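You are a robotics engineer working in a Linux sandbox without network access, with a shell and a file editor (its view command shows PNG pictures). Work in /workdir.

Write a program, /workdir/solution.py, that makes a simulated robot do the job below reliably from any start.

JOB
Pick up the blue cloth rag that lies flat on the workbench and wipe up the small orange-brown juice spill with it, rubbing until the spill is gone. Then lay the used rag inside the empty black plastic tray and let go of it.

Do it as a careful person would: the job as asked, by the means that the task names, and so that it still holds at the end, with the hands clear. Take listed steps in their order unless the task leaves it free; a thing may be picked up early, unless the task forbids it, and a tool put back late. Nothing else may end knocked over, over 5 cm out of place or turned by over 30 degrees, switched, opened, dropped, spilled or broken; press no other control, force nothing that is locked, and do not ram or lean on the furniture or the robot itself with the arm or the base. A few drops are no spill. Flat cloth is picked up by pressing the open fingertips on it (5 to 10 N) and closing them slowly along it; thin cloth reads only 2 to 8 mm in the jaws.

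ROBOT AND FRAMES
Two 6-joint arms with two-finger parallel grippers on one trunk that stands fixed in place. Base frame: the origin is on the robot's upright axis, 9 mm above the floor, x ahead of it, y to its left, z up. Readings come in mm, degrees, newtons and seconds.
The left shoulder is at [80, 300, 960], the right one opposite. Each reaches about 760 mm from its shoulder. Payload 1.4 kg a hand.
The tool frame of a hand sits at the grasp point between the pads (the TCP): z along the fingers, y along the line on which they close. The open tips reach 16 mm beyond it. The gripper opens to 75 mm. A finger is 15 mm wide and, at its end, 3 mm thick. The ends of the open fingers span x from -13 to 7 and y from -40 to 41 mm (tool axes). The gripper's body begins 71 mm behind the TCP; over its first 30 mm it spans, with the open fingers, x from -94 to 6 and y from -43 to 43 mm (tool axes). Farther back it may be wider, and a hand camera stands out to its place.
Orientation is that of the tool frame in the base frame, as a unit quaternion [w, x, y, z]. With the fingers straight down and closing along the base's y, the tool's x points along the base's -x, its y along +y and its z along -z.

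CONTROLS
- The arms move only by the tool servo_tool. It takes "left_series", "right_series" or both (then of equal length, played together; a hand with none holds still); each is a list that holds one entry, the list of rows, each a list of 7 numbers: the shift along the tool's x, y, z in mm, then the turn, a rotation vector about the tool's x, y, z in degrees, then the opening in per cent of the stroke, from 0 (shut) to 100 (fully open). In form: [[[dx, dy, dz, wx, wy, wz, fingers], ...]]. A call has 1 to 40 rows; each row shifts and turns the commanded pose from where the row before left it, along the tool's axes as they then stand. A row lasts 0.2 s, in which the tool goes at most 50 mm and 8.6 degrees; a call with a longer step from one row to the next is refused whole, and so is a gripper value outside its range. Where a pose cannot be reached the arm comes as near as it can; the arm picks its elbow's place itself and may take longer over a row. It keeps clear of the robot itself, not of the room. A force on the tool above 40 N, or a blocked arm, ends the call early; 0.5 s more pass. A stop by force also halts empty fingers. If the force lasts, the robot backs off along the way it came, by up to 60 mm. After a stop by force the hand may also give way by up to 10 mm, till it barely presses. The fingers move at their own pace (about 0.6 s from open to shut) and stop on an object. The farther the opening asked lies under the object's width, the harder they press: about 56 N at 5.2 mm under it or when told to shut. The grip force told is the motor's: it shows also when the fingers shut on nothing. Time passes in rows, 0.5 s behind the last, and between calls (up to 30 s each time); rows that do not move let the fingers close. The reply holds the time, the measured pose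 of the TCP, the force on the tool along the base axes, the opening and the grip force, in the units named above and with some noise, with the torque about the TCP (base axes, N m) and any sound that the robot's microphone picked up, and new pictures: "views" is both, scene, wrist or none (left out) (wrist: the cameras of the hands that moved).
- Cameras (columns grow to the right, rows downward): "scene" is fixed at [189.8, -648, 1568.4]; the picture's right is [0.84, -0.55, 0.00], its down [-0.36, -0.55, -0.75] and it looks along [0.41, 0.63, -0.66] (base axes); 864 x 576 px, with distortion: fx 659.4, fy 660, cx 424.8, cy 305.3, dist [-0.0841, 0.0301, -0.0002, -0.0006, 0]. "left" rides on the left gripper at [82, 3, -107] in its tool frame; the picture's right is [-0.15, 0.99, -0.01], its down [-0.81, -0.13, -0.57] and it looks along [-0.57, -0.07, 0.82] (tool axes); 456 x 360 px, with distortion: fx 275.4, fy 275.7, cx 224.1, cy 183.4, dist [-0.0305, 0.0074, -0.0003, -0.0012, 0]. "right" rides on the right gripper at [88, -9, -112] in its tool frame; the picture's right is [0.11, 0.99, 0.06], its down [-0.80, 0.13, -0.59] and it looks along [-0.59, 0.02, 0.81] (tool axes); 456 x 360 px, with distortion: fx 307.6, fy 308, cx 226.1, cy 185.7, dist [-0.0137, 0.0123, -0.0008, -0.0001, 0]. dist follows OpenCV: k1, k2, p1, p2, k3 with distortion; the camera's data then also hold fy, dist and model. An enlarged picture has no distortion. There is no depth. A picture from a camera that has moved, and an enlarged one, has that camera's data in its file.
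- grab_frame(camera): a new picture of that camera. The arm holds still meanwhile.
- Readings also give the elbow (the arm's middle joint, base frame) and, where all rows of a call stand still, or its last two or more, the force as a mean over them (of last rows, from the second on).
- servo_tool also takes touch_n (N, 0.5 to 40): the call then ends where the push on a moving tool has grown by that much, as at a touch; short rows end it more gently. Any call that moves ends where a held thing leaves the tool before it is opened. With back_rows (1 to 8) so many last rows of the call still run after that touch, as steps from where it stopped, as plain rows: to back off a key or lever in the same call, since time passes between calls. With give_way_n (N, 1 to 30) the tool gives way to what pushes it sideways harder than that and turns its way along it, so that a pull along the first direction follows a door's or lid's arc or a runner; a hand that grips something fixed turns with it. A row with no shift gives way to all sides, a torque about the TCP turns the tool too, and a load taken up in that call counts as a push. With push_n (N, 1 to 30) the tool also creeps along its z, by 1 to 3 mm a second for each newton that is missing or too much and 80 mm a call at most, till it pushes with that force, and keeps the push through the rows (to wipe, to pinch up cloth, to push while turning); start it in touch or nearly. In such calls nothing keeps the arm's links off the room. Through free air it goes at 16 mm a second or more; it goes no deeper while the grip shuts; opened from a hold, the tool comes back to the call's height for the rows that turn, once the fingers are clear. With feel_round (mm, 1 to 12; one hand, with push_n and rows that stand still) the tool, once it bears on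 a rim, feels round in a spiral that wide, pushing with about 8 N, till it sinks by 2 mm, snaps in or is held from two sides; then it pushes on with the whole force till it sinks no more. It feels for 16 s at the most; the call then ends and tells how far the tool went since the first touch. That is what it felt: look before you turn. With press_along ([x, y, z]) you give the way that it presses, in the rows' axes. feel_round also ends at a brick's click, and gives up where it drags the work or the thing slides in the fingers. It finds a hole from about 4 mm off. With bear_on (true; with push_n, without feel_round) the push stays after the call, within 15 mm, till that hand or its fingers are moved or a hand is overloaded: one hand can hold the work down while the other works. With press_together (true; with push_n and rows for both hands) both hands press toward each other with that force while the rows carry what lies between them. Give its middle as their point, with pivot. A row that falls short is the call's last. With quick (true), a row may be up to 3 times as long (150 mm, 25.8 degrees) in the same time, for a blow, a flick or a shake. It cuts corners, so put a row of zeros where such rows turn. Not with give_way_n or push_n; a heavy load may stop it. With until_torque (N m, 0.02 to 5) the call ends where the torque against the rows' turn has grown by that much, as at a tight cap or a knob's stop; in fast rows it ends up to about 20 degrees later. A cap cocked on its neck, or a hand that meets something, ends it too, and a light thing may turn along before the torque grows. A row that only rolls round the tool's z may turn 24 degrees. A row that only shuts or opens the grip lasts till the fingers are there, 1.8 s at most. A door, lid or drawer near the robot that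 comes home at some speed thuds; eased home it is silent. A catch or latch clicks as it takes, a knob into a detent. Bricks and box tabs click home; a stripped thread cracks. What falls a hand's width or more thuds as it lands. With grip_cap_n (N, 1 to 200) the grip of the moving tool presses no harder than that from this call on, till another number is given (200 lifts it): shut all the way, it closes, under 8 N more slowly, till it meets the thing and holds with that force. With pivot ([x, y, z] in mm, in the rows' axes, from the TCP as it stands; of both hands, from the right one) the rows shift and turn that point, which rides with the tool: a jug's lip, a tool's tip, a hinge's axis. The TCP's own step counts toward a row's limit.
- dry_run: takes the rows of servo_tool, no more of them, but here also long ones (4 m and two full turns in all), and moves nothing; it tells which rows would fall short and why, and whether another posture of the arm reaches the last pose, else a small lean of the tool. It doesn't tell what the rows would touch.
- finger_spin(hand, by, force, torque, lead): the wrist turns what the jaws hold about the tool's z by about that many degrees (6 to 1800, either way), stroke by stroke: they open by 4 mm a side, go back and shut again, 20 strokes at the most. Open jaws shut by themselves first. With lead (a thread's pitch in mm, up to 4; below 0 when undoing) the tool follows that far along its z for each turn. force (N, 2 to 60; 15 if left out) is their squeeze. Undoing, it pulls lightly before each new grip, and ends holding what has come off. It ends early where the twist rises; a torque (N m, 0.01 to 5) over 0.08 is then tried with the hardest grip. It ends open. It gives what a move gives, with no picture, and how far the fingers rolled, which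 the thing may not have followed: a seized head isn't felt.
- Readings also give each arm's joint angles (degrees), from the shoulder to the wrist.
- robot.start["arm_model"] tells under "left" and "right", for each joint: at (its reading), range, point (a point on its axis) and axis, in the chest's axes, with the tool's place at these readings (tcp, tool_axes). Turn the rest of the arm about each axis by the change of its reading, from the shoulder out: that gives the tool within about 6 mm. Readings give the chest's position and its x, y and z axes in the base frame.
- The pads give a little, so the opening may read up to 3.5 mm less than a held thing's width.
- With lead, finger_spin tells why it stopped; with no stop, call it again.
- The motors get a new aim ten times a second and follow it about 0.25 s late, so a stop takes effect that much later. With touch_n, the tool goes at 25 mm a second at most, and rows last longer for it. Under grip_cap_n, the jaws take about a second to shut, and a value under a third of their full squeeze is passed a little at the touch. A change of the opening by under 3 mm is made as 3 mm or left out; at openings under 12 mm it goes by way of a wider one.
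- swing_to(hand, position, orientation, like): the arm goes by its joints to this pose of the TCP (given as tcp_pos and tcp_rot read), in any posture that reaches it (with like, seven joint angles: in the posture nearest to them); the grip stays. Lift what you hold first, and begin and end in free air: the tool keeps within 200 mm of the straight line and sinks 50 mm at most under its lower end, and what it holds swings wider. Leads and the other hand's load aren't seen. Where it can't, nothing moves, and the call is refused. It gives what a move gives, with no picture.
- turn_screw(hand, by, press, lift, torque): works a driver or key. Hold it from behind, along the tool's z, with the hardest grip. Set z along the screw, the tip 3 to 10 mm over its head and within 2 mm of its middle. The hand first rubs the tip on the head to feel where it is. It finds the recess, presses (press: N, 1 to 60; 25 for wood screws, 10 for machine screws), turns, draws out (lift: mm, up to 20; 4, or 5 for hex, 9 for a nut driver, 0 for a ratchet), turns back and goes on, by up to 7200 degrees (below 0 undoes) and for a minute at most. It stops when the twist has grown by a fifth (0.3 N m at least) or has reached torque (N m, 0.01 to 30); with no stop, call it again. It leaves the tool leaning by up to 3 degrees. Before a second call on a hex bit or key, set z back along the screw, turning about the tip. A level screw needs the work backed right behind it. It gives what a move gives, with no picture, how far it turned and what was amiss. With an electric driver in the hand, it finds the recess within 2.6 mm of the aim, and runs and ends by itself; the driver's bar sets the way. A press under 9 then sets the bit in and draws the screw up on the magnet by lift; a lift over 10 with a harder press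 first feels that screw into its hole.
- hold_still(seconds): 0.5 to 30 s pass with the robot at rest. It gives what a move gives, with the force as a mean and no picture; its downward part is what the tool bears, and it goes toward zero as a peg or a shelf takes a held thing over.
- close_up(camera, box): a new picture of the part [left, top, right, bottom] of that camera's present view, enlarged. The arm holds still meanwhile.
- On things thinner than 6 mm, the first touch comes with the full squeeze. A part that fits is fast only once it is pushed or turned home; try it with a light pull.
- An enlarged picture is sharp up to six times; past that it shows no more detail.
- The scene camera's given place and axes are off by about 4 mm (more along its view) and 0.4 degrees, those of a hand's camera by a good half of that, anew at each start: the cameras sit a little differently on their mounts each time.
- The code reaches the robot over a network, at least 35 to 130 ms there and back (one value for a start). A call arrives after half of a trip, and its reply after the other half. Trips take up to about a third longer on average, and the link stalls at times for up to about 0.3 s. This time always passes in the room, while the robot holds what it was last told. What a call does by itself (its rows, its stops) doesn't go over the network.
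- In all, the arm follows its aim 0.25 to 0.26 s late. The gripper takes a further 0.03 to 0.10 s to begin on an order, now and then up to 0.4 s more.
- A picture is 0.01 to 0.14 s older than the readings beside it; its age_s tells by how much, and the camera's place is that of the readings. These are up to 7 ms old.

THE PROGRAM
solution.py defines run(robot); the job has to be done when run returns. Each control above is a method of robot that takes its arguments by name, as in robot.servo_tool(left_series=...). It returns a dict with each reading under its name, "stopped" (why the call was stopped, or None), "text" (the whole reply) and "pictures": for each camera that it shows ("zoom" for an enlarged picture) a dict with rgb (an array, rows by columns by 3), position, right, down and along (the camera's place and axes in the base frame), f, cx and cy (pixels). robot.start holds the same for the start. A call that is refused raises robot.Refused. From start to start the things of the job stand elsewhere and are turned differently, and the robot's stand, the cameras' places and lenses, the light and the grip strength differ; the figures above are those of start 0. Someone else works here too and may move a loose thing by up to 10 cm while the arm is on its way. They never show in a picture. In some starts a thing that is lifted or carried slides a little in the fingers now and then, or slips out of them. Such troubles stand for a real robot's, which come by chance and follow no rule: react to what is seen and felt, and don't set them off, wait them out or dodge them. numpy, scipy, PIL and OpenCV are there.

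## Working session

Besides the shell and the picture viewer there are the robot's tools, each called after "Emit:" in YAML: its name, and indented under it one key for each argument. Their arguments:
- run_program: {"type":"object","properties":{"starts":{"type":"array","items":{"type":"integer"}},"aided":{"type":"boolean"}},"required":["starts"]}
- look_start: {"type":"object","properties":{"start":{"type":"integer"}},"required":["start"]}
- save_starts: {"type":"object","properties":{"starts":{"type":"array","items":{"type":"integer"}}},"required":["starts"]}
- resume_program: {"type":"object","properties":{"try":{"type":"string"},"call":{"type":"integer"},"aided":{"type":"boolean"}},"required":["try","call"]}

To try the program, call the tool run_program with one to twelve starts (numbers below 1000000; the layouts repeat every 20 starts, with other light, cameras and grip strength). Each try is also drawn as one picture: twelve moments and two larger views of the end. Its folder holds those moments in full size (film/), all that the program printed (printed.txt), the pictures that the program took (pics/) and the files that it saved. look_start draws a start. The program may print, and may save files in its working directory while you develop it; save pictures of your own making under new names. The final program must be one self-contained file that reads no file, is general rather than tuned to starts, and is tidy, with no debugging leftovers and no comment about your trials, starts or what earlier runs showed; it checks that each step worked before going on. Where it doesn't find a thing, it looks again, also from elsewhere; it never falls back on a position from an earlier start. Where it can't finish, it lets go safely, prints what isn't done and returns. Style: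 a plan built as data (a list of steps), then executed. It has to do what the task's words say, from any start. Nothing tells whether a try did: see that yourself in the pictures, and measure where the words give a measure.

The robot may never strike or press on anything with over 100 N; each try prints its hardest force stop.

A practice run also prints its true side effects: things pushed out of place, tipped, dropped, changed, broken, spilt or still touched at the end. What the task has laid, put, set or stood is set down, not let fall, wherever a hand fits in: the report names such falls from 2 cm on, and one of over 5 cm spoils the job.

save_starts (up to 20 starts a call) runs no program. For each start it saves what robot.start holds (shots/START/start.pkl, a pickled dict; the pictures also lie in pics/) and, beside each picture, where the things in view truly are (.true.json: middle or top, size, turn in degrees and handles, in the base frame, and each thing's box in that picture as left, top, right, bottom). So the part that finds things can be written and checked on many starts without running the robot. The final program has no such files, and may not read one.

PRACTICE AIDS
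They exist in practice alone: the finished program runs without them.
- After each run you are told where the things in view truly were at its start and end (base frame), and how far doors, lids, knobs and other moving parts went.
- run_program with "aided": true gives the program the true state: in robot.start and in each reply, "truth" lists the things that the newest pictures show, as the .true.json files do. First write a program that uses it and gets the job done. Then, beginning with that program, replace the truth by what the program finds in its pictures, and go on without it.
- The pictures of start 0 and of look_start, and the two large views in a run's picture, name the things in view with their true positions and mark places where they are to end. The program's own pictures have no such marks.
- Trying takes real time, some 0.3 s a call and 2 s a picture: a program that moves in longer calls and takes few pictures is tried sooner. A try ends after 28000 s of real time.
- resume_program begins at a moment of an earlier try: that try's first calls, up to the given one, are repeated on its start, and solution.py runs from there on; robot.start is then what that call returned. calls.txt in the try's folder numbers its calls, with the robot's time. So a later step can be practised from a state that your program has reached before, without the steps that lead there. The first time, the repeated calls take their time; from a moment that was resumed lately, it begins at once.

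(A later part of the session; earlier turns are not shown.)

```bash
cd /workdir && cat dev/parts/a_arm.py && cat dev/parts/b_vision.py
```

```text
"""Wipe a juice spill off the workbench with the blue rag, then lay the rag in the black tray.

Lengths are in mm and angles in degrees, in the base frame. A hand's pose is given by the place
of its fingertips, its lean (outward from straight down) and its roll about the fingers.
"""
from collections import namedtuple

import cv2
import numpy as np
from scipy import ndimage, optimize
from scipy.spatial.transform import Rotation

UP = np.array([0.0, 0.0, 1.0])
OTHER = {"left": "right", "right": "left"}

# The robot's build.
ARM_BASE = {"left": np.array([60.0, 300.0, 960.0]), "right": np.array([60.0, -300.0, 960.0])}
SHOULDER_OFFSET, UPPER_ARM, FOREARM, WRIST_LINK = 20.0, 264.0, 252.3, 74.0
LONGEST_SPAN = 505.0                        # shoulder to wrist, with the elbow still bent
SHARPEST_WRIST = 96.0                       # bend between forearm and hand
HAND_TO_TIP = np.array([41.0, 0.0, 182.4])  # tool axes
TCP_TO_TIP = np.array([-3.0, 0.0, 16.0])    # tool axes
ROW_TURN, CALL_ROWS = 8.0, 40
EMPTY_GAP = 1.2                             # jaws that read less hold no cloth

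Pose = namedtuple("Pose", "tip lean roll")


class Setback(Exception):
    """A step did not work out; the plan may try it again."""


def unit(vector):
    return vector / max(np.linalg.norm(vector), 1e-9)


def at(place, height):
    return np.array([place[0], place[1], height], float)


def outward(hand, place):
    """The level direction from an arm's base to a place."""
    return unit(at(place, 0) - at(ARM_BASE[hand], 0))


def stretch(hand, places):
    """The level distance from an arm's base to places."""
    return np.linalg.norm(places[..., :2] - ARM_BASE[hand][:2], axis=-1)


def nearer_hand(place):
    return min(OTHER, key=lambda hand: stretch(hand, place))


# ---------------------------------------------------------------- arm geometry

def tool_rotation(hand, pose):
    """The tool's orientation when the hand leans in the plane of its arm."""
    dx, dy = (pose.tip - ARM_BASE[hand])[:2]
    aside = HAND_TO_TIP[0] * np.sin(np.radians(pose.roll))
    heading = np.degrees(np.arctan2(dy, dx) - np.arcsin(aside / np.hypot(dx, dy)))
    return Rotation.from_euler("ZYZ", [heading, 180 - pose.lean, pose.roll], degrees=True)


def least_lean(hand, tip, roll):
    """The smallest lean at which the fingertips reach a place; infinite if none does."""
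    leans = np.arange(0.0, 90.0, 0.5)
    sin, cos = np.sin(np.radians(leans)), np.cos(np.radians(leans))
    dx, dy, dz = tip - ARM_BASE[hand]
    inward, aside = HAND_TO_TIP[0] * np.cos(np.radians(roll)), HAND_TO_TIP[0] * np.sin(np.radians(roll))
    length = HAND_TO_TIP[2] + WRIST_LINK
    out = np.sqrt(dx * dx + dy * dy - aside * aside) - SHOULDER_OFFSET - length * sin + inward * cos
    up = dz + length * cos + inward * sin
    span = np.hypot(out, up)
    forearm = np.degrees(np.arctan2(up, out) - np.arccos(np.minimum(span / (UPPER_ARM + FOREARM), 1)))
    reaches = (span <= LONGEST_SPAN) & (90 - leans + forearm <= SHARPEST_WRIST)
    return leans[reaches][0] if reaches.any() else np.inf


def reaching(hand, tip, lean=0.0, roll=0.0):
    """The pose at that place, leaning further only if the reach calls for it."""
    least = least_lean(hand, tip, roll)
    if np.isinf(least):
        raise Setback(f"the {hand} hand cannot reach {np.round(tip)}")
    return Pose(tip, max(lean, least), roll)


def arm_spheres(hand, tip, rotation):
    """Spheres (x, y, z, radius) that cover an arm, for telling what it hides."""
    palm = tip - rotation.apply(HAND_TO_TIP)
    wrist = palm - rotation.apply([0, 0, WRIST_LINK])
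    shoulder = ARM_BASE[hand] + SHOULDER_OFFSET * outward(hand, palm)
    along = unit(wrist - shoulder)
    bend = np.arccos(min(np.linalg.norm(wrist - shoulder) / (UPPER_ARM + FOREARM), 1))
    elbow = shoulder + UPPER_ARM * (np.cos(bend) * along + np.sin(bend) * unit(UP - along[2] * along))
    motor = palm + 75 * np.cross(rotation.apply(UP), np.cross(UP, outward(hand, palm)))

    def on_tool(*offset):
        return tip + rotation.apply(offset)

    links = [(shoulder, elbow, 55, 68), (elbow, wrist, 68, 52), (wrist, on_tool(-41, 0, -120), 52, 42),
             (palm, motor, 45, 52), (on_tool(-41, 0, -135), on_tool(88, 0, -126), 16, 24)]
    for side in (-1, 1):
        links += [(on_tool(-65, 45 * side, -95), on_tool(-15, 45 * side, -95), 36, 36),
                  (on_tool(-25, 35 * side, -70), on_tool(0, 25 * side, -5), 40, 22)]
    return np.vstack([np.linspace([*a, ra], [*b, rb], 9) for a, b, ra, rb in links])


def hidden(eye, points, spheres):
    """Which of the points lie behind one of the spheres, seen from the eye."""
    rays = (points - eye).astype(np.float32)
    rays /= np.linalg.norm(rays, axis=-1, keepdims=True)
    covered = np.zeros(points.shape[:-1], bool)
    for *centre, radius in spheres:
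        offset = centre - eye
        distance = np.linalg.norm(offset)
        if distance > 1.5 * radius:
            covered |= rays @ (offset / distance).astype(np.float32) > np.sqrt(1 - (radius / distance) ** 2)
    return covered


class Arm:
    """Moves one arm and keeps track of its commanded pose, which the soft joints trail."""

    def __init__(self, robot, hand):
        self.robot, self.hand, self.reading = robot, hand, robot.start
        self.opening = self.gap / 0.75 if self.gap > 15 else 0.0
        self.adopt_reading()

    @property
    def rotation(self):
        return Rotation.from_quat(np.roll(self.reading[self.hand + "_tcp_rot"], -1))

    @property
    def tip(self):
        return self.reading[self.hand + "_tcp_pos"] + self.rotation.apply(TCP_TO_TIP)

    @property
    def gap(self):
        return self.reading[self.hand + "_finger_gap"]

    @property
    def holding(self):
        return self.opening == 0 and self.gap > EMPTY_GAP

    def adopt_reading(self):
        """Take the measured pose as the commanded one."""
        axes = self.rotation.as_matrix()
        out = outward(self.hand, self.tip - axes @ HAND_TO_TIP)
        aside = np.cross(UP, out)
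        lean = np.degrees(np.arctan2(axes[:, 2] @ out, -axes[2, 2]))
        roll = np.degrees(np.arctan2(axes[:, 0] @ aside, axes[:, 1] @ aside))
        self.aim, self.aim_rotation = Pose(self.tip, lean, roll), self.rotation

    def play(self, rows):
        """Run rows; tell whether they all ran. Losing the rag on the way is a setback."""
        for first in range(0, len(rows), CALL_ROWS):
            part = np.array(rows[first:first + CALL_ROWS], float)
            part[:, 6] = np.clip(part[:, 6], 0, 100)
            held = self.holding and not part[:, 6].any()
            self.reading = self.robot.servo_tool(**{self.hand + "_series": [part.tolist()]})
            self.opening = part[-1, 6]
            cut_short = bool(self.reading["stopped"]) or "out of reach" in self.reading["text"]
            if cut_short:
                self.adopt_reading()
            if held and not self.holding:
                raise Setback("the rag slipped out of the fingers")
            if cut_short:
                return False
        return True

    def rows_along(self, goals, step):
        """Rows that lead from the commanded pose through the goals, and the pose where they end."""
        rows, pose, rotation = [], self.aim, self.aim_rotation
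        for goal in goals:
            start, goal = pose, reaching(self.hand, *goal)
            turn = np.degrees((rotation.inv() * tool_rotation(self.hand, goal)).magnitude())
            count = int(max(np.linalg.norm(goal.tip - start.tip) / step, turn / (ROW_TURN - 1))) + 1
            for share in np.arange(1, count + 1) / count:
                tcp = pose.tip - rotation.apply(TCP_TO_TIP)
                pose = reaching(self.hand, *(a + share * (b - a) for a, b in zip(start, goal)))
                target = tool_rotation(self.hand, pose)
                shift = pose.tip - target.apply(TCP_TO_TIP) - tcp
                twist = (rotation.inv() * target).as_rotvec(degrees=True)
                parts = int(np.linalg.norm(twist) / ROW_TURN) + 1
                for _ in range(parts):
                    rows.append([*rotation.inv().apply(shift / parts), *(twist / parts), self.opening])
                    rotation = rotation * Rotation.from_rotvec(twist / parts, degrees=True)
        return rows, pose, rotation

    def follow(self, *goals, step=30.0):
        """Lead the commanded pose through the goals, whatever the hand bears on."""
        rows, self.aim, self.aim_rotation = self.rows_along(goals, step)
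        if not self.play(rows):
            raise Setback(f"the {self.hand} arm was stopped on its way")

    def travel(self, *goals, step=35.0):
        """Go through the goals to a pose in free air and make sure that the hand got there."""
        for _ in range(3):
            self.follow(*goals, step=step)
            if np.linalg.norm(self.tip - self.aim.tip) < 18:
                return
            self.adopt_reading()
            goals = goals[-1:]
        raise Setback(f"the {self.hand} hand does not get to its place")

    def swing(self, goal):
        """Travel to a pose on a curve round the arm's base."""
        base = ARM_BASE[self.hand]
        ends = [(stretch(self.hand, pose.tip), np.arctan2(*(pose.tip - base)[1::-1]), pose.tip[2], pose.lean, pose.roll)
                for pose in (self.aim, reaching(self.hand, *goal))]
        stations = np.linspace(*ends, int(abs(ends[1][1] - ends[0][1]) / 0.5) + 2)[1:]
        self.travel(*(Pose(at(base[:2] + radius * np.array([np.cos(heading), np.sin(heading)]), height), lean, roll)
                      for radius, heading, height, lean, roll in stations))

    def set_fingers(self, opening, rows=1):
        """Open or shut the fingers evenly over that many rows. The hand creeps by a hair
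        meanwhile, so that the fingers run on without a halt at each row."""
        steps = np.linspace(self.opening, opening, rows + 1)[1:]
        creep = [0.1 * (-1) ** index for index in range(rows - 1)] + [0.0]
        self.play([[0, 0, dz, 0, 0, 0, value] for dz, value in zip(creep, steps)])


# ---------------------------------------------------------------- seeing

CELL = 2.0
MAP = np.stack(np.meshgrid(np.arange(380, 940, CELL), np.arange(-600, 600, CELL), indexing="ij"), -1)
TRAY_HALF, TRAY_HEIGHT = np.array([100.0, 75.0]), 35.0
FLAT_RAG_AREA = 27000.0


class Patch(namedtuple("Patch", "view mask thickness")):
    def places(self, bench):
        """Where the patch lies if the bench is that high."""
        return self.view.lies(MAP[self.mask], bench + self.thickness - self.view.height)


class Edge(namedtuple("Edge", "normal offset")):
    def margin(self, places):
        """How far places lie in from the bench's near edge."""
        return places[..., :2] @ self.normal - self.offset


class Tray(namedtuple("Tray", "centre yaw")):
    @property
    def axes(self):
        cos, sin = np.cos(np.radians(self.yaw)), np.sin(np.radians(self.yaw))
        return np.array([[cos, sin], [-sin, cos]])

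    def corners(self, margin=0.0):
        signs = np.array([[1, 1], [1, -1], [-1, -1], [-1, 1]])
        return self.centre + (signs * (TRAY_HALF + margin)) @ self.axes

    def outside(self, places):
        """How far places lie outside the rim; below zero inside it."""
        beyond = np.abs((places[..., :2] - self.centre) @ self.axes.T) - TRAY_HALF
        return np.linalg.norm(np.maximum(beyond, 0), axis=-1) + np.minimum(beyond.max(-1), 0)


def project(picture, points):
    """The pixels at which a camera shows points; far outside the picture for those it cannot show."""
    offset = points - picture["position"]
    depth = np.maximum(offset @ picture["along"], 1.0)
    x, y = (np.clip(offset @ picture[axis] / depth, -1.5, 1.5) for axis in ("right", "down"))
    k1, k2, p1, p2, k3 = picture.get("dist", np.zeros(5))
    r2 = x * x + y * y
    gain = 1 + r2 * (k1 + r2 * (k2 + r2 * k3))
    column = picture["f"] * (x * gain + 2 * p1 * x * y + p2 * (r2 + 2 * x * x))
    row = picture.get("fy", picture["f"]) * (y * gain + p1 * (r2 + 2 * y * y) + 2 * p2 * x * y)
    pixels = np.stack([column + picture["cx"], row + picture["cy"]], -1)
    return np.where((r2 < 1.5 ** 2)[..., None], pixels, -1e4)


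def disc(radius):
    size = 2 * int(round(radius / CELL)) + 1
    return cv2.getStructuringElement(cv2.MORPH_ELLIPSE, (size, size))


def grow(mask, radius):
    return cv2.dilate(mask.astype(np.uint8), disc(radius)) > 0


def shrink(mask, radius):
    return cv2.erode(mask.astype(np.uint8), disc(radius)) > 0


def area(mask):
    return np.count_nonzero(mask) * CELL ** 2


def depth_inside(mask):
    return ndimage.distance_transform_edt(mask) * CELL


def blobs(mask, least_area):
    """The connected parts of a mask, largest first."""
    labels, _ = ndimage.label(mask)
    sizes = np.bincount(labels.ravel())[1:] * CELL ** 2
    return [labels == index + 1 for index in np.argsort(-sizes) if sizes[index] >= least_area]


def hull_mask(places):
    cells = (places - MAP[0, 0])[:, ::-1] / CELL
    mask = np.zeros(MAP.shape[:2], np.uint8)
    cv2.fillConvexPoly(mask, cv2.convexHull(np.round(cells * 16).astype(np.int32)), 1, shift=4)
    return mask > 0


def local_mean(values, mask, width):
    """A smooth mean of the values under the mask, tending to zero far from it."""
    weight = mask.astype(np.float32)[..., None]
    total = cv2.GaussianBlur(values * weight, (0, 0), width / CELL)
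    return total / (cv2.GaussianBlur(weight, (0, 0), width / CELL)[..., None] + 1e-3)


class View:
    """A picture laid out as a map of the bench top, its colours as logarithms relative to the wood."""

    def __init__(self, picture, height, spheres):
        self.eye, self.height = np.array(picture["position"], float), height
        points = np.dstack([MAP, np.full(MAP.shape[:2], height)])
        pixels = project(picture, points).astype(np.float32)
        size = np.array(picture["rgb"].shape[1::-1])
        framed = ((pixels > 1) & (pixels < size - 2)).all(-1)
        self.seen = framed & ~hidden(self.eye, points[::2, ::2], spheres).repeat(2, 0).repeat(2, 1)

        pixels_per_cell = picture["f"] * CELL / (1.4 * abs(self.eye[2] - height))
        rgb = cv2.GaussianBlur(picture["rgb"].astype(np.float32), (0, 0), np.clip(pixels_per_cell / 2, 0.8, 4))
        colour = np.log(cv2.remap(rgb, pixels[..., 0], pixels[..., 1], cv2.INTER_LINEAR) + 4)
        self.tone = colour - self.wood_colour(colour[self.seen])
        self.light, self.coolness = self.tone[..., 1], self.tone[..., 2] - self.tone[..., 0]

        dark = shrink(framed & (self.light < -0.55) & (self.coolness > 0.28), 3)
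        grey = np.clip(np.median(self.coolness[dark]), 0.33, 0.58) if area(dark) > 2000 else 0.45
        self.blue = self.seen & (self.coolness > grey + 0.13) & (self.light > -1.0)
        self.black = self.seen & ~self.blue & (self.light < np.where(self.coolness > 0.55 * grey, -0.25, -0.6))
        self.wood = self.seen & (np.abs(self.coolness) < 0.2) & (np.abs(self.light) < 0.5)

    @staticmethod
    def wood_colour(samples):
        """The typical colour of the brightest and warmest part of the map."""
        if len(samples) == 0:
            return np.zeros(3, np.float32)
        woodiness = samples[:, 0] - samples[:, 2] + 0.4 * samples[:, 1]
        return np.median(samples[woodiness >= np.percentile(woodiness, 60)], axis=0)

    def appears(self, places, lift):
        """Where places that are this far over the bench show on the map."""
        drop = self.eye[2] - self.height
        return self.eye[:2] + (places - self.eye[:2]) * drop / (drop - lift)

    def lies(self, places, lift):
        """Where things that show at these places truly are if they are this far over the bench."""
        drop = self.eye[2] - self.height
        return self.eye[:2] + (places - self.eye[:2]) * (drop - lift) / drop

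    def outline(self, tray, low, high, margin=0.0):
        """What the tray covers on the map between two heights."""
        return hull_mask(np.vstack([self.appears(tray.corners(margin), lift) for lift in (low, high)]))


def find_rag(view):
    """The largest broad blue patch; narrow blue things such as tape do not count."""
    blue = shrink(grow(grow(shrink(view.blue, 2), 2), 6), 6)
    for core in blobs(grow(shrink(blue, 16), 16), 2000):
        mask = ndimage.binary_fill_holes(blobs(blue & grow(core, 30), 0)[0])
        return Patch(view, mask, np.clip(30 * (1 - area(mask) / FLAT_RAG_AREA), 2, 20))
    return None


def has_moved(rag, view, edge):
    """Whether a new view shows wood where the rag lay, or cloth beside that place."""
    bared = shrink(rag.mask, 10) & view.wood
    covered = shrink(view.blue, 4) & grow(rag.mask, 120) & ~grow(rag.mask, 8) & rag.view.wood & (edge.margin(MAP) > 0)
    return area(bared | covered) > 1500


def staining(view, plain):
    """How much darker than the plain wood around it each place is, and how much more orange."""
    red, green, blue = np.moveaxis(view.tone - local_mean(view.tone, plain, 30), -1, 0)
    return -(green + blue) / 2, red - (green + blue) / 2


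def find_spill(view, edge):
    """A compact patch in reach, darker and more orange than the bare wood that surrounds it."""
    darker, _ = staining(view, view.wood)
    darker, orange = staining(view, view.wood & (darker < 0.1))
    stained = view.seen & (edge.margin(MAP) > 0) & (darker > 0.14) & (orange > 0.05) & (darker + orange > 0.24)
    for mask in blobs(grow(shrink(ndimage.binary_fill_holes(stained), 8), 8), 700):
        centre, ring = MAP[mask].mean(0), grow(mask, 20) & ~grow(mask, 8) & view.seen
        compact = 0.8 * area(hull_mask(MAP[mask])) < area(mask) < min(9 * depth_inside(mask).max() ** 2, 9000)
        bare = view.wood & (darker < 0.6 * np.median(darker[mask]))
        redness = np.median((view.tone[..., 0] - view.light)[mask])
        in_reach = stretch(nearer_hand(centre), centre) < 780
        if compact and in_reach and 0.03 < redness < 0.5 and area(ring & bare) > 0.8 * area(ring):
            return Patch(view, mask, 0.0)
    return None


def find_remains(view, spill):
    """What is left of the spill. The faint trace of damp wood does not count."""
    before = spill.view
    darker, orange = staining(before, before.wood & ~grow(spill.mask, 8))
    full_darker, full_orange = np.median(darker[spill.mask]), np.median(orange[spill.mask])
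    region = grow(hull_mask(spill.places(view.height)), 20)
    darker, _ = staining(view, view.wood)
    darker, orange = staining(view, view.wood & (darker < 0.1))
    stained = region & view.seen & (darker > 0.45 * full_darker) & (orange > 0.3 * full_orange)
    spots = blobs(grow(shrink(stained, 2), 2), 36)
    return Patch(view, np.any(spots, axis=0), 0.0) if spots else None


def tray_evidence(view, edge):
    """For each place, 1 where it looks like the tray, -1 where not, and 0 where there is no telling."""
    telling = view.seen & ~grow(shrink(view.blue, 4), 12)
    on_bench = edge.margin(MAP) > 0
    return np.where(view.black & (on_bench | (view.light < -0.55)), on_bench, -1.0) * telling


def tray_fit(view, evidence, tray):
    """The area that speaks for a tray at that place: black within its outline and none around it."""
    inside = view.outline(tray, 0, TRAY_HEIGHT, -2)
    around = view.outline(tray, 0, TRAY_HEIGHT, 14) & ~inside
    return (evidence[inside].sum() - np.maximum(evidence[around], 0).sum()) * CELL ** 2


def stands_out(view, edge, evidence, tray):
    """Whether a fitted tray is black nearly throughout and has bright wood around it."""
    inside = view.outline(tray, 0, TRAY_HEIGHT, -2)
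    around = view.outline(tray, 0, TRAY_HEIGHT, 40) & ~grow(inside, 15) & (evidence != 0) & (edge.margin(MAP) > 0)
    if tray_fit(view, evidence, tray) < max(6000, 0.65 * area(inside & (evidence != 0))):
        return False
    if area(around & view.wood) <= 0.7 * area(around):
        return False
    surround = np.median(view.light[around])
    return surround > -0.35 and np.median(view.light[inside & view.black]) < surround - 0.35


def find_tray(view, edge):
    """The black box shape that fits the picture best."""
    evidence = tray_evidence(view, edge)
    likely = cv2.blur(evidence, (60, 60)) - 0.7 * cv2.blur(np.maximum(evidence, 0), (160, 160))
    spread = np.vstack([np.zeros(3), np.diag([25.0, 25.0, 20.0])])

    def misfit(values):
        return -tray_fit(view, evidence, Tray(values[:2], values[2]))

    fits = []
    for _ in range(3):
        seed = MAP[np.unravel_index(likely.argmax(), likely.shape)]
        likely[np.linalg.norm(MAP - seed, axis=-1) < 180] = -np.inf
        for yaw in range(0, 180, 30):
            options = {"initial_simplex": [*seed, yaw] + spread, "xatol": 0.7, "fatol": 40}
            fits.append(optimize.minimize(misfit, [*seed, yaw], method="Nelder-Mead", options=options))
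    trays = (Tray(fit.x[:2], fit.x[2]) for fit in sorted(fits, key=lambda fit: fit.fun))
    return next((tray for tray in trays if stands_out(view, edge, evidence, tray)), None)


def find_edge(view, on_bench):
    """The bench's near edge: the straight line, on the robot's side of a place on the bench,
    along which the bright wood ends most clearly."""
    woodiness = view.light - view.coolness
    bright = view.wood & (woodiness > -0.3)
    step = np.clip(np.roll(woodiness, -3, 0) - np.roll(woodiness, 3, 0), -0.25, 0.25)
    merit = step * (np.roll(bright, -3, 0) & np.roll(view.seen, 3, 0))
    merit -= 0.002 * np.cumsum(bright & (woodiness > -0.12), 0)
    merit[:4] = 0
    columns = np.flatnonzero(np.abs(MAP[0, :, 1]) < 400)[::3]
    best, best_score = None, 0.03
    for angle in np.radians(np.arange(-25, 25.1, 0.5)):
        normal = np.array([np.cos(angle), np.sin(angle)])
        offsets = np.arange(MAP[0, 0, 0], on_bench @ normal - 20, CELL)
        rows = ((offsets[:, None] - MAP[0, columns, 1] * normal[1]) / normal[0] - MAP[0, 0, 0]) / CELL
        scores = merit[np.clip(rows, 0, len(MAP) - 1).round().astype(int), columns].mean(1)
        if scores.size and scores.max() > best_score:
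            best, best_score = Edge(normal, offsets[scores.argmax()]), scores.max()
    return best
```

```bash
cd /workdir && cat dev/parts/c_job.py && cat dev/parts/z_debug.py && cat dev/tv.py dev/common.py dev/mont.py; ls runs; nproc
```

```text
# ---------------------------------------------------------------- choosing poses

USUAL_BENCH_HEIGHT = 880.0      # serves the first look only; the height is then found by touch
CLEAR_HEIGHT = 105.0            # empty fingers travel this far over the bench
HANG_HEIGHT = 140.0             # fingers that hold the rag travel this far over the bench
PINCH_SPRING, WIPE_SPRING = 40.0, 32.0      # command beyond contact; the arm gives about 0.2 N per mm
PINCH_STRETCH = 630.0           # farther out, level fingers would put the hand's camera on the bench
WIPE_STRETCH = 712.0
SIDE_ROLL = {"left": 80.0, "right": -80.0}  # turns the camera out from under a leaning hand
BUNDLE_HALF = np.array([70.0, 40.0])        # the gathered rag, along and across the jaws


def sprung(hand, pose, depth):
    """The command that keeps the soft arm at a pose while it bears down by that depth."""
    return Pose(pose.tip - depth * (UP + 0.4 * outward(hand, pose.tip)), pose.lean - 0.13 * depth, pose.roll)


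def clearance(hand, pose, gap, bench, tray):
    """How far the gripper's body and camera stay over the bench, and these and the fingers over the tray's rim."""
    body = [(x, side * (43 + gap / 2), -87) for x in (9, -40, -91) for side in (-1, 0, 1)]
    camera = [(x, y, z) for x in (70, 100) for y in (-22, 22) for z in (-112, -138)]
    fingers = [(x * share, side * (gap / 2 + 3 + 25 * share), -80 * share)
               for share in (0, 0.25, 0.5, 0.75) for x in (9, -70) for side in (-1, 1)]
    points = pose.tip + tool_rotation(hand, pose).apply(body + camera + fingers)
    heights = points[:, 2] - bench
    over_rim = np.abs(tray.outside(points)) < 18
    return min(heights[:-len(fingers)].min(), (heights[over_rim] - TRAY_HEIGHT).min(initial=np.inf))


def share_hidden(eye, points, hand, pose, holding):
    """The share of the points that an arm in that pose would hide from the eye."""
    spheres = arm_spheres(hand, pose.tip, tool_rotation(hand, pose))
    if holding:
        spheres = np.vstack([spheres, [*(pose.tip - 45 * UP), 85]])
    return hidden(eye, points, spheres).mean()


def pose_round_base(hand, radius, swing, height, lean=0.0):
    """A pose that far from the arm's base, swung outward by that angle from straight ahead."""
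    heading = np.radians(swing) * np.sign(ARM_BASE[hand][1])
    return reaching(hand, at(ARM_BASE[hand][:2] + radius * np.array([np.cos(heading), np.sin(heading)]), height), lean)


def rest_pose(hand, eye):
    """A pose off the bench in which the arm hides least of the work from the scene camera."""
    places = MAP[::12, ::12].reshape(-1, 2)
    places = places[(places[:, 0] > 460) & (np.linalg.norm(places, axis=1) < 880) & (np.abs(places[:, 1]) < 480)]
    points = np.column_stack([places, np.full(len(places), USUAL_BENCH_HEIGHT)])
    choices = [(300, 0), (220, 0), (220, -20), (220, -40), (300, 30), (220, 30), (300, 60), (220, 60), (300, 90)]
    poses = [pose_round_base(hand, *choice, USUAL_BENCH_HEIGHT + CLEAR_HEIGHT) for choice in choices]
    costs = [share_hidden(eye, points, hand, pose, False) + 0.002 * rank for rank, pose in enumerate(poses)]
    return poses[int(np.argmin(costs))]


def pinch_pose(hand, rag, bench, tray):
    """A pose with level fingers on the rag, as near its middle as reach and the tray allow; or None."""
    middle = rag.places(bench).mean(0)
    places = rag._replace(mask=shrink(rag.mask, 12)).places(bench)[::5]
    off_middle = np.linalg.norm(places - middle, axis=1)
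    leeway = 70 if tray.outside(middle) < 90 else 35
    usable = (stretch(hand, places) <= PINCH_STRETCH) & (off_middle < leeway)
    for place in places[usable][np.argsort(off_middle[usable])]:
        pose = reaching(hand, at(place, bench + 0.7 * rag.thickness), 10)
        if clearance(hand, pose, 75, bench, tray) > 3:
            return pose
    return None


def laying_pose(hand, bench, tray):
    """The pose in which the held rag comes to lie best inside the tray, with the hand low but clear of the rim."""
    out = outward(hand, tray.centre)
    best, best_cost = None, np.inf
    for roll in np.arange(-90.0, 91.0, 15.0):
        for short in (0, 10, 20, 30, 45, 60):
            place = at(tray.centre, bench) - short * out
            if np.isinf(least_lean(hand, place + (HANG_HEIGHT + 20) * UP - 10 * out, roll)):
                continue
            for height in range(22, 75, 4):
                pose = Pose(place + height * UP, max(least_lean(hand, place + height * UP, roll), 10), roll)
                if np.isinf(pose.lean) or clearance(hand, pose, 34, bench, tray) < 10:
                    continue
                axes = tool_rotation(hand, pose).as_matrix()
                along = unit(np.cross(axes[:, 1], UP))[:2]
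                sides = np.array([along, [-along[1], along[0]]]) * BUNDLE_HALF[:, None]
                corners = (place + 15 * axes[:, 2])[:2] + np.array([[1, 1], [1, -1], [-1, 1], [-1, -1]]) @ sides
                cost = tray.outside(corners).max() + 0.7 * height + 0.1 * abs(roll) + 0.2 * pose.lean
                if cost < best_cost:
                    best, best_cost = pose, cost
                break
    if best is None:
        raise Setback("the tray is out of reach")
    return best


# ---------------------------------------------------------------- the job

class Job:
    """What is known about the bench, and the moves of which the plan's steps are made."""

    def __init__(self, robot):
        self.robot = robot
        self.arms = {hand: Arm(robot, hand) for hand in OTHER}
        self.scene_camera = robot.start["pictures"]["scene"]
        self.rests = {hand: rest_pose(hand, self.scene_camera["position"]) for hand in OTHER}
        self.bench, self.bench_felt = USUAL_BENCH_HEIGHT, False
        self.edge = self.spill = self.stain = self.tray = self.free_top = None

    @property
    def holder(self):
        return next((arm for arm in self.arms.values() if arm.holding), None)

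    # -- looking

    def view_of(self, picture):
        spheres = [arm_spheres(arm.hand, arm.tip, arm.rotation) for arm in self.arms.values()]
        return View(picture, self.bench, np.vstack(spheres))

    def look(self, camera="scene"):
        return self.view_of(self.robot.grab_frame(camera=camera)["pictures"][camera])

    def look_closely(self, place):
        """An enlarged scene view of a place, or the whole view if the place is not well inside it."""
        corners = at(place, self.bench) + 110 * np.array([[1, 1, 0], [1, -1, 0], [-1, 1, 0], [-1, -1, 0]])
        pixels = np.clip(project(self.scene_camera, corners), 0, self.scene_camera["rgb"].shape[1::-1])
        if np.ptp(pixels, axis=0).min() < 40:
            return self.look()
        box = [int(value) for value in (*pixels.min(0), *pixels.max(0))]
        return self.view_of(self.robot.close_up(camera="scene", box=box)["pictures"]["zoom"])

    def hand_views(self):
        """Views of the bench from the cameras of the empty hands, taken one by one."""
        for arm in self.arms.values():
            if not arm.holding:
                for swing in (0, -28):
                    arm.swing(pose_round_base(arm.hand, 470, swing, self.bench + 230, 25))
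                    yield self.look(arm.hand)
                self.rest(arm)

    def search(self, name, finder):
        """Find a thing with the empty hands out of the way; failing that, through their cameras."""
        self.rest_empty_hands()
        found = finder(self.look()) or finder(self.look()) or next(filter(None, map(finder, self.hand_views())), None)
        self.rest_empty_hands()
        if found is None:
            raise Setback(f"the {name} is not to be seen")
        return found

    def track_tray(self, view):
        """Take over the tray's new place if the view shows it elsewhere; tell whether it does."""
        tray, evidence = find_tray(view, self.edge), tray_evidence(view, self.edge)
        if tray is None or tray_fit(view, evidence, tray) < tray_fit(view, evidence, self.tray) + 2500:
            return False
        self.tray = tray
        return True

    def open_places(self):
        """Places on the bench, and how much room there is round each of them."""
        top = self.free_top & (self.tray.outside(MAP) > 10)
        return MAP[::4, ::4][top[::4, ::4]], depth_inside(top)[::4, ::4][top[::4, ::4]]

    # -- moving

    def rise(self, arm, height):
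        """Lift the hand to that height over the bench, drawing it in a little if it is far out."""
        if arm.aim.tip[2] < self.bench + height - 15:
            inward = np.clip(stretch(arm.hand, arm.tip) - 620, 0, 30) * outward(arm.hand, arm.tip)
            arm.travel(Pose(at(arm.tip - inward, self.bench + height), arm.aim.lean, arm.aim.roll), step=25)

    def rest(self, arm):
        if np.linalg.norm(arm.aim.tip - self.rests[arm.hand].tip) > 5:
            self.rise(arm, CLEAR_HEIGHT)
            arm.swing(self.rests[arm.hand])

    def rest_empty_hands(self):
        for arm in self.arms.values():
            if not arm.holding:
                self.rest(arm)

    def bear_down(self, arm, pose, depth):
        """Lower the hand at a pose until it bears on the bench with the arm sprung by that depth."""
        tip = pose.tip + 10 * UP
        for _ in range(5):
            arm.follow(sprung(arm.hand, pose._replace(tip=tip), depth), step=10)
            lacking = depth - (arm.tip[2] - arm.aim.tip[2])
            if lacking < 5:
                return
            tip = tip - min(lacking, 25) * UP
        raise Setback("the fingers do not meet the bench")

    def lower_rag(self, arm, pose):
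        """Lower the hanging rag while moving outward, so that it folds into a pad under the fingers."""
        above = at(pose.tip - 35 * outward(arm.hand, pose.tip), self.bench + HANG_HEIGHT)
        self.rise(arm, HANG_HEIGHT)
        arm.travel(pose._replace(tip=above), step=30)
        arm.follow(pose, step=14)

    def let_go(self, arm):
        arm.set_fingers(45)
        if arm.gap < 20:
            raise Setback("the fingers do not open")
        back = arm.aim.tip - 35 * arm.aim_rotation.apply(UP) + 10 * UP
        arm.follow(arm.aim._replace(tip=back), arm.aim._replace(tip=at(back, self.bench + CLEAR_HEIGHT + 20)), step=20)

    # -- handling the rag

    def pinch(self, arm, rag, pose):
        """Press the open fingertips on the rag, close them along it and lift it."""
        arm.opening = 100.0
        arm.swing(pose._replace(tip=at(pose.tip, self.bench + CLEAR_HEIGHT - 15)))
        arm.follow(pose._replace(tip=pose.tip + 30 * UP), step=20)
        view = self.look()
        if has_moved(rag, view, self.edge):
            raise Setback("the rag has been moved")
        if self.track_tray(view) and clearance(arm.hand, pose, 75, self.bench, self.tray) < 0:
            raise Setback("the tray has been moved into the hand's way")
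        self.bear_down(arm, pose, PINCH_SPRING)
        if has_moved(rag, self.look(), self.edge):
            raise Setback("the rag has been moved")
        if not self.bench_felt:
            self.bench, self.bench_felt = arm.tip[2] - 3, True
        arm.set_fingers(0, rows=13)
        if not arm.holding:
            raise Setback("the fingers shut on nothing")
        self.rise(arm, HANG_HEIGHT)

    def set_down(self, arm, taker):
        """Lay the rag on a free part of the bench where that hand can pinch it."""
        self.track_tray(self.look())
        places, room = self.open_places()
        costs = (4 * np.maximum(70 - room, 0) + 3 * np.maximum(stretch(taker, places) - (PINCH_STRETCH - 20), 0)
                 + 2 * np.maximum(stretch(arm.hand, places) - (WIPE_STRETCH - 30), 0)
                 + 0.3 * stretch(taker, places) + 0.2 * stretch(arm.hand, places))
        place = at(places[costs.argmin()], self.bench + 12)
        self.lower_rag(arm, reaching(arm.hand, place + 8 * outward(arm.hand, place), 30, SIDE_ROLL[arm.hand]))
        self.let_go(arm)

    def draw_nearer(self, rag):
        """Slide a rag that lies too far out for a pinch toward the robot, under the shut fingers."""
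        middle = rag.places(self.bench).mean(0)
        arm = self.arms[nearer_hand(middle)]
        out = outward(arm.hand, middle)
        beyond = stretch(arm.hand, middle) - PINCH_STRETCH
        way = min(beyond + 30, self.edge.margin(middle) - 55)
        pose = reaching(arm.hand, at(middle, self.bench + 8) - 20 * out, 30, SIDE_ROLL[arm.hand])
        end = pose._replace(tip=pose.tip - (way + 15) * out)
        if way < 15 or min(clearance(arm.hand, each, 0, self.bench, self.tray) for each in (pose, end)) < 0:
            raise Setback("the rag lies where no hand can take it")
        arm.opening = 4.0
        arm.swing(pose._replace(tip=at(pose.tip, self.bench + CLEAR_HEIGHT)))
        arm.follow(pose._replace(tip=pose.tip + 30 * UP), step=20)
        self.bear_down(arm, pose, WIPE_SPRING)
        arm.follow(sprung(arm.hand, end, WIPE_SPRING), step=10)

    def take_rag(self, hand):
        """Get the rag into that hand: off the bench, or from the other hand by way of the bench."""
        for _ in range(4):
            if self.arms[hand].holding:
                return
            if self.holder:
                self.set_down(self.holder, hand)
            rag = self.search("rag", find_rag)
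            self.tray = find_tray(rag.view, self.edge) or self.tray
            for taker in (hand, OTHER[hand]):
                pose = pinch_pose(taker, rag, self.bench, self.tray)
                if pose:
                    self.pinch(self.arms[taker], rag, pose)
                    break
            else:
                self.draw_nearer(rag)
        if not self.arms[hand].holding:
            raise Setback(f"the rag does not get into the {hand} hand")

    # -- wiping

    def rub(self, arm, places):
        """Set the rag down in front of the places and rub it to and fro across them, lane by lane."""
        middle = at(places.mean(0), self.bench + 10)
        out = outward(arm.hand, middle)
        aside = np.cross(UP, out)
        lengths, widths = (places - middle[:2]) @ out[:2], (places - middle[:2]) @ aside[:2]
        near = min(lengths.min(), -20) - 25
        far = min(max(lengths.max(), 20) + 15, WIPE_STRETCH - stretch(arm.hand, middle))
        lanes = np.linspace(min(widths.min(), -12), max(widths.max(), 12), int(np.ptp(widths) / 22) + 2)
        lean, roll = reaching(arm.hand, middle + min(far, 10) * out, 30, SIDE_ROLL[arm.hand])[1:]

        landing = Pose(middle + near * out, lean, roll)
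        self.lower_rag(arm, landing)
        self.bear_down(arm, landing, WIPE_SPRING)
        middle[2] = arm.aim.tip[2] + WIPE_SPRING
        tips = [middle + length * out + lane * aside for lane in (*lanes, *lanes[::-1]) for length in (far, near)]
        arm.follow(*(sprung(arm.hand, reaching(arm.hand, tip, lean, roll), WIPE_SPRING) for tip in tips), step=20)
        self.rise(arm, HANG_HEIGHT)

    def uncover_spill(self, arm):
        """Carry the rag over a free part of the bench from where the arm leaves the spill in sight."""
        spill = self.spill.places(self.bench)
        middle = spill.mean(0)
        points = np.array([at(middle + 1.5 * (place - middle), self.bench) for place in spill[::12]])
        places, room = self.open_places()
        best, best_cost = arm.aim, np.inf
        for place in places[(room > 45) & (stretch(arm.hand, places) < WIPE_STRETCH)][::3]:
            pose = reaching(arm.hand, at(place, self.bench + HANG_HEIGHT), 35, arm.aim.roll)
            distance = np.linalg.norm(place - middle)
            cost = 2000 * share_hidden(self.scene_camera["position"], points, arm.hand, pose, True) + abs(distance - 170)
            if cost < best_cost:
                best, best_cost = pose, cost
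        arm.travel(best, step=30)

    def inspect_spill(self):
        """Look at where the spill was and note what is left of it."""
        places = self.spill.places(self.bench)

        def showing(view):
            return view if view.seen[hull_mask(places)].mean() > 0.9 else None

        view = showing(self.look_closely(places.mean(0))) or self.search("wiped place", showing)
        self.stain = find_remains(view, self.spill)

    # -- the steps of the plan

    def survey(self):
        rag = self.search("rag", find_rag)
        middle = rag.places(self.bench).mean(0)
        self.edge = find_edge(rag.view, middle) or self.search("bench's edge", lambda view: find_edge(view, middle))
        self.spill = find_spill(rag.view, self.edge) or self.search("spill", lambda view: find_spill(view, self.edge))
        self.tray = find_tray(rag.view, self.edge) or self.search("tray", lambda view: find_tray(view, self.edge))
        self.stain = self.spill
        top = grow(rag.mask | self.spill.mask, 8) | rag.view.outline(self.tray, 0, TRAY_HEIGHT, 15)
        for view in (rag.view, self.spill.view):
            top |= view.wood & (view.light - view.coolness > -0.35)
        self.free_top = shrink(grow(top, 4), 4) & (self.edge.margin(MAP) > 0)

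    def pick_up_rag(self):
        if self.stain:
            middle = self.stain.places(self.bench).mean(0)
            hand = self.holder.hand if self.holder else nearer_hand(self.search("rag", find_rag).places(self.bench).mean(0))
            self.take_rag(hand if stretch(hand, middle) < WIPE_STRETCH else nearer_hand(middle))

    def wipe_up_spill(self):
        for _ in range(3):
            if self.stain:
                arm = self.holder
                self.rub(arm, self.stain.places(self.bench))
                self.uncover_spill(arm)
                self.inspect_spill()
        if self.stain:
            raise Setback("some of the spill is still there")

    def pass_rag_to_tray_side(self):
        self.take_rag(nearer_hand(self.tray.centre))

    def lay_rag_in_tray(self):
        arm = self.holder
        self.rise(arm, HANG_HEIGHT)
        for _ in range(3):
            pose = laying_pose(arm.hand, self.bench, self.tray)
            above = at(pose.tip - 10 * outward(arm.hand, pose.tip), self.bench + HANG_HEIGHT + 20)
            arm.travel(pose._replace(tip=above), step=30)
            if not self.track_tray(self.look()):
                break
        else:
            raise Setback("the tray does not stay in its place")
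        arm.follow(pose, step=14)
        self.let_go(arm)

    def check_result(self):
        rag = self.search("rag", find_rag)
        self.track_tray(rag.view)
        inside = rag.view.outline(self.tray, TRAY_HEIGHT, TRAY_HEIGHT + 15, 4)
        if area(rag.mask & ~inside) > 0.07 * area(rag.mask):
            raise Setback("the rag is not inside the tray")
        self.inspect_spill()
        if self.stain:
            raise Setback("some of the spill is still there")

    def stop_safely(self):
        """Put a held rag down and take the hands away, as far as that can be done."""
        try:
            if self.holder:
                self.set_down(self.holder, self.holder.hand)
            self.rest_empty_hands()
        except (Setback, self.robot.Refused) as trouble:
            print(f"Could not clear the hands: {trouble}")


Step = namedtuple("Step", "goal action back")   # back: how many steps to go back after a setback

PLAN = [
    Step("find the rag, the spill and the tray", Job.survey, 0),
    Step("pick up the rag", Job.pick_up_rag, 0),
    Step("wipe up the spill", Job.wipe_up_spill, 1),
    Step("get the rag into the hand on the tray's side", Job.pass_rag_to_tray_side, 0),
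    Step("lay the rag in the tray and let go", Job.lay_rag_in_tray, 1),
    Step("end with the spill gone, the rag in the tray and the hands clear", Job.check_result, 4),
]
MOST_SETBACKS = 10


def run(robot):
    job, index, setbacks = Job(robot), 0, 0
    while index < len(PLAN):
        step = PLAN[index]
        try:
            step.action(job)
            index += 1
        except (Setback, robot.Refused) as trouble:
            print(f"Setback while trying to {step.goal}: {trouble}")
            setbacks += 1
            if setbacks > MOST_SETBACKS:
                job.stop_safely()
                print("Not done: " + "; ".join(left.goal for left in PLAN[index:]))
                return
            index -= step.back
    print("Done: the spill is wiped up and the rag lies in the tray.")


import pickle as _pickle
np.set_printoptions(suppress=True, precision=1)
class _Spy:
    def __init__(s, robot):
        s._r = robot; s.start = robot.start; s.Refused = robot.Refused; s.n = 0
    def __getattr__(s, name):
        f = getattr(s._r, name)
        def g(**kw):
            out = f(**kw); s.n += 1
            if out.get('pictures'): print(f"#{s.n} t={out.get('clock')} {name} {kw.get('camera')} {kw.get('box','')}")
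            return out
        return g
_play = Arm.play
def _logplay(s, rows):
    import inspect
    aim = s.aim
    try:
        return _play(s, rows)
    finally:
        L = s.reading; h = s.hand
        who = '<'.join(f.function for f in inspect.stack()[1:5] if f.function not in ('follow','run','_run','execute'))
        print(f"#{s.robot.n} t={L['clock']:.1f} {h[0]} {who} n={len(rows)} aim={aim.tip} {aim.lean:.0f}/{aim.roll:.0f} off={s.tip-aim.tip} lean={np.degrees(np.arccos(-s.rotation.as_matrix()[2,2])):.0f} F={L[h+'_wrist_force']} gap={s.gap} gf={L[h+'_finger_force']} j4={L[h+'_joint angles'][3]:.0f}" + (f" STOP {L['stopped']}" if L['stopped'] else ''))
        extra = [l for l in L['text'].split('\n') if not l.startswith(('left_','right_','clock','chest','left joints','right joints'))]
        if extra: print('      ', extra)
Arm.play = _logplay
import sys,time; sys.path.insert(0,'dev')
from common import load,truth
exec(open('dev/parts/a_arm.py').read()+open('dev/parts/b_vision.py').read())
np.set_printoptions(precision=0,suppress=True,linewidth=200)
class R: pass
def draw(v,rag,sp,tr,e,label):
    im=np.clip(np.exp(v.tone)*[170,140,100],0,255).astype(np.uint8)[:,:,::-1].copy()
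    im[~v.seen]=im[~v.seen]//2+np.array([0,0,60],np.uint8)
    for m,c in ((rag and rag.mask,(255,255,0)),(sp and sp.mask,(0,0,255)),(tr and v.outline(tr,35,35),(0,255,0)),(e and (MAP@e.normal>e.offset),(255,0,255))):
        if m is not None: cv2.drawContours(im,cv2.findContours(m.astype(np.uint8),cv2.RETR_EXTERNAL,cv2.CHAIN_APPROX_NONE)[0],-1,c,1)
    im=im[::-1,::-1].copy(); cv2.putText(im,label,(5,25),0,.8,(0,255,255),2); return im
if __name__=='__main__':
  ims={}; D=[]; SS=[]
  for i in range(int(sys.argv[1]),int(sys.argv[2])):
    s,_=load(i); T=truth(i); r=R(); r.start=s
    arms=[Arm(r,h) for h in OTHER]
    t0=time.time()
    v=View(s['pictures']['scene'],T['z'],np.vstack([arm_spheres(a.hand,a.tip,a.rotation) for a in arms]))
    rag=find_rag(v)
    e=find_edge(v,rag.centre); E=e or Edge(np.array([1,0]),440); tr=find_tray(v,E); sp=find_spill(v,E)
    dt=time.time()-t0
    bad=not(rag and sp and tr and e) or np.linalg.norm(sp.centre-T['spill'][:2])>22 or np.linalg.norm(tr.centre-T['tray'][:2])>18 or abs((tr.yaw-T['yaw']+90)%180-90)>5 or abs(e.margin(T['rag'])-100)>18
    if bad: print(i,'rag',rag and (rag.centre-T['rag'][:2],int(area(rag.mask)),int(rag.whole)),'sp',sp and (sp.centre-T['spill'][:2],int(area(sp.mask)),int(sp.whole)),'tray',tr and (tr.centre-T['tray'][:2],int((tr.yaw-T['yaw']+90)%180-90),int(tr.whole)),'edge',e and (int(T['rag'][:2]@e.normal-e.offset),int(np.degrees(np.arcsin(e.normal@T['ey'][:2])))),'%.1fs'%dt)
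    if rag and rag.whole and tr and sp and sp.whole: D.append([*(tr.centre-T['tray'][:2]),*(rag.centre-T['rag'][:2])])
    ims[i]=draw(v,rag,sp,tr,e,str(i))
  print(np.mean(D,0),np.std(D,0),np.abs(D).max(0))
  print(sorted(zip(SS,range(999)))[:12])
  sel=[int(x) for x in sys.argv[3:]]
  if sel: cv2.imwrite('dev/m.png',np.vstack([np.hstack([ims[j] for j in sel[k:k+3]]) for k in range(0,len(sel),3)]))
import pickle, json, cv2, numpy as np
def load(i):
    s=pickle.load(open(f'/workdir/shots/{i}/start.pkl','rb'))
    t={x['name']:x for x in json.load(open(f'/workdir/shots/{i}/pics/000_scene.true.json'))['things']}
    return s,t
def project(cam,P):
    d=np.asarray(P,float)-np.asarray(cam['position'])
    z=d@np.asarray(cam['along']); x=d@np.asarray(cam['right'])/z; y=d@np.asarray(cam['down'])/z
    k1,k2,p1,p2,k3=cam.get('dist',[0]*5)
    r=x*x+y*y; g=1+k1*r+k2*r*r+k3*r**3
    xd=x*g+2*p1*x*y+p2*(r+2*x*x); yd=y*g+p1*(r+2*y*y)+2*p2*x*y
    return np.stack([cam['cx']+cam['f']*xd,cam['cy']+cam.get('fy',cam['f'])*yd],-1)
def top(cam,z,x0=400,x1=950,y0=-520,y1=520,res=2):
    xs=np.arange(x1,x0,-res);ys=np.arange(y1,y0,-res)
    X,Y=np.meshgrid(xs,ys,indexing='ij')
    uv=project(cam,np.stack([X,Y,np.full(X.shape,z)],-1)).astype(np.float32)
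    return cv2.remap(cam['rgb'],uv[...,0],uv[...,1],cv2.INTER_LINEAR)
def truth(i):
    _,t=load(i%20)
    c=np.array(t['shop rag']['own_corners']); ex=c[1]-c[0]; ex[2]=0; ex/=np.linalg.norm(ex); ey=np.cross([0,0,1],ex)
    rag=np.array(t['shop rag']['centre']); z=t['primer tray']['foot_top_z'][0]
    sp=rag+ex*37-ey*208; sp[2]=z
    return dict(rag=rag,spill=sp,z=z,tray=np.array(t['primer tray']['centre']),yaw=t['primer tray']['yaw'],ex=ex,ey=ey)
import sys,cv2,numpy as np,os
out=sys.argv[1]; cols=int(sys.argv[2]); W=int(sys.argv[3]); fs=sys.argv[4:]; H=W*2//3
ims=[]
for f in fs:
    im=cv2.imread(f); k=min(W/im.shape[1],H/im.shape[0]); im=cv2.resize(im,None,fx=k,fy=k,interpolation=cv2.INTER_AREA)
    c=np.zeros((H,W,3),np.uint8); im=im[:H,:W]; c[:im.shape[0],:im.shape[1]]=im
    parts=f.split('/'); lab=(parts[-3]+' ' if len(parts)>2 else '')+parts[-1][:-4]
    cv2.putText(c,lab,(4,14),0,.45,(0,255,255),1); ims.append(c)
while len(ims)%cols: ims.append(np.zeros((H,W,3),np.uint8))
cv2.imwrite(out,np.vstack([np.hstack(ims[k:k+cols]) for k in range(0,len(ims),cols)]))
002_start13
003_start13
004_start13
008_start13
009_start13
2
```

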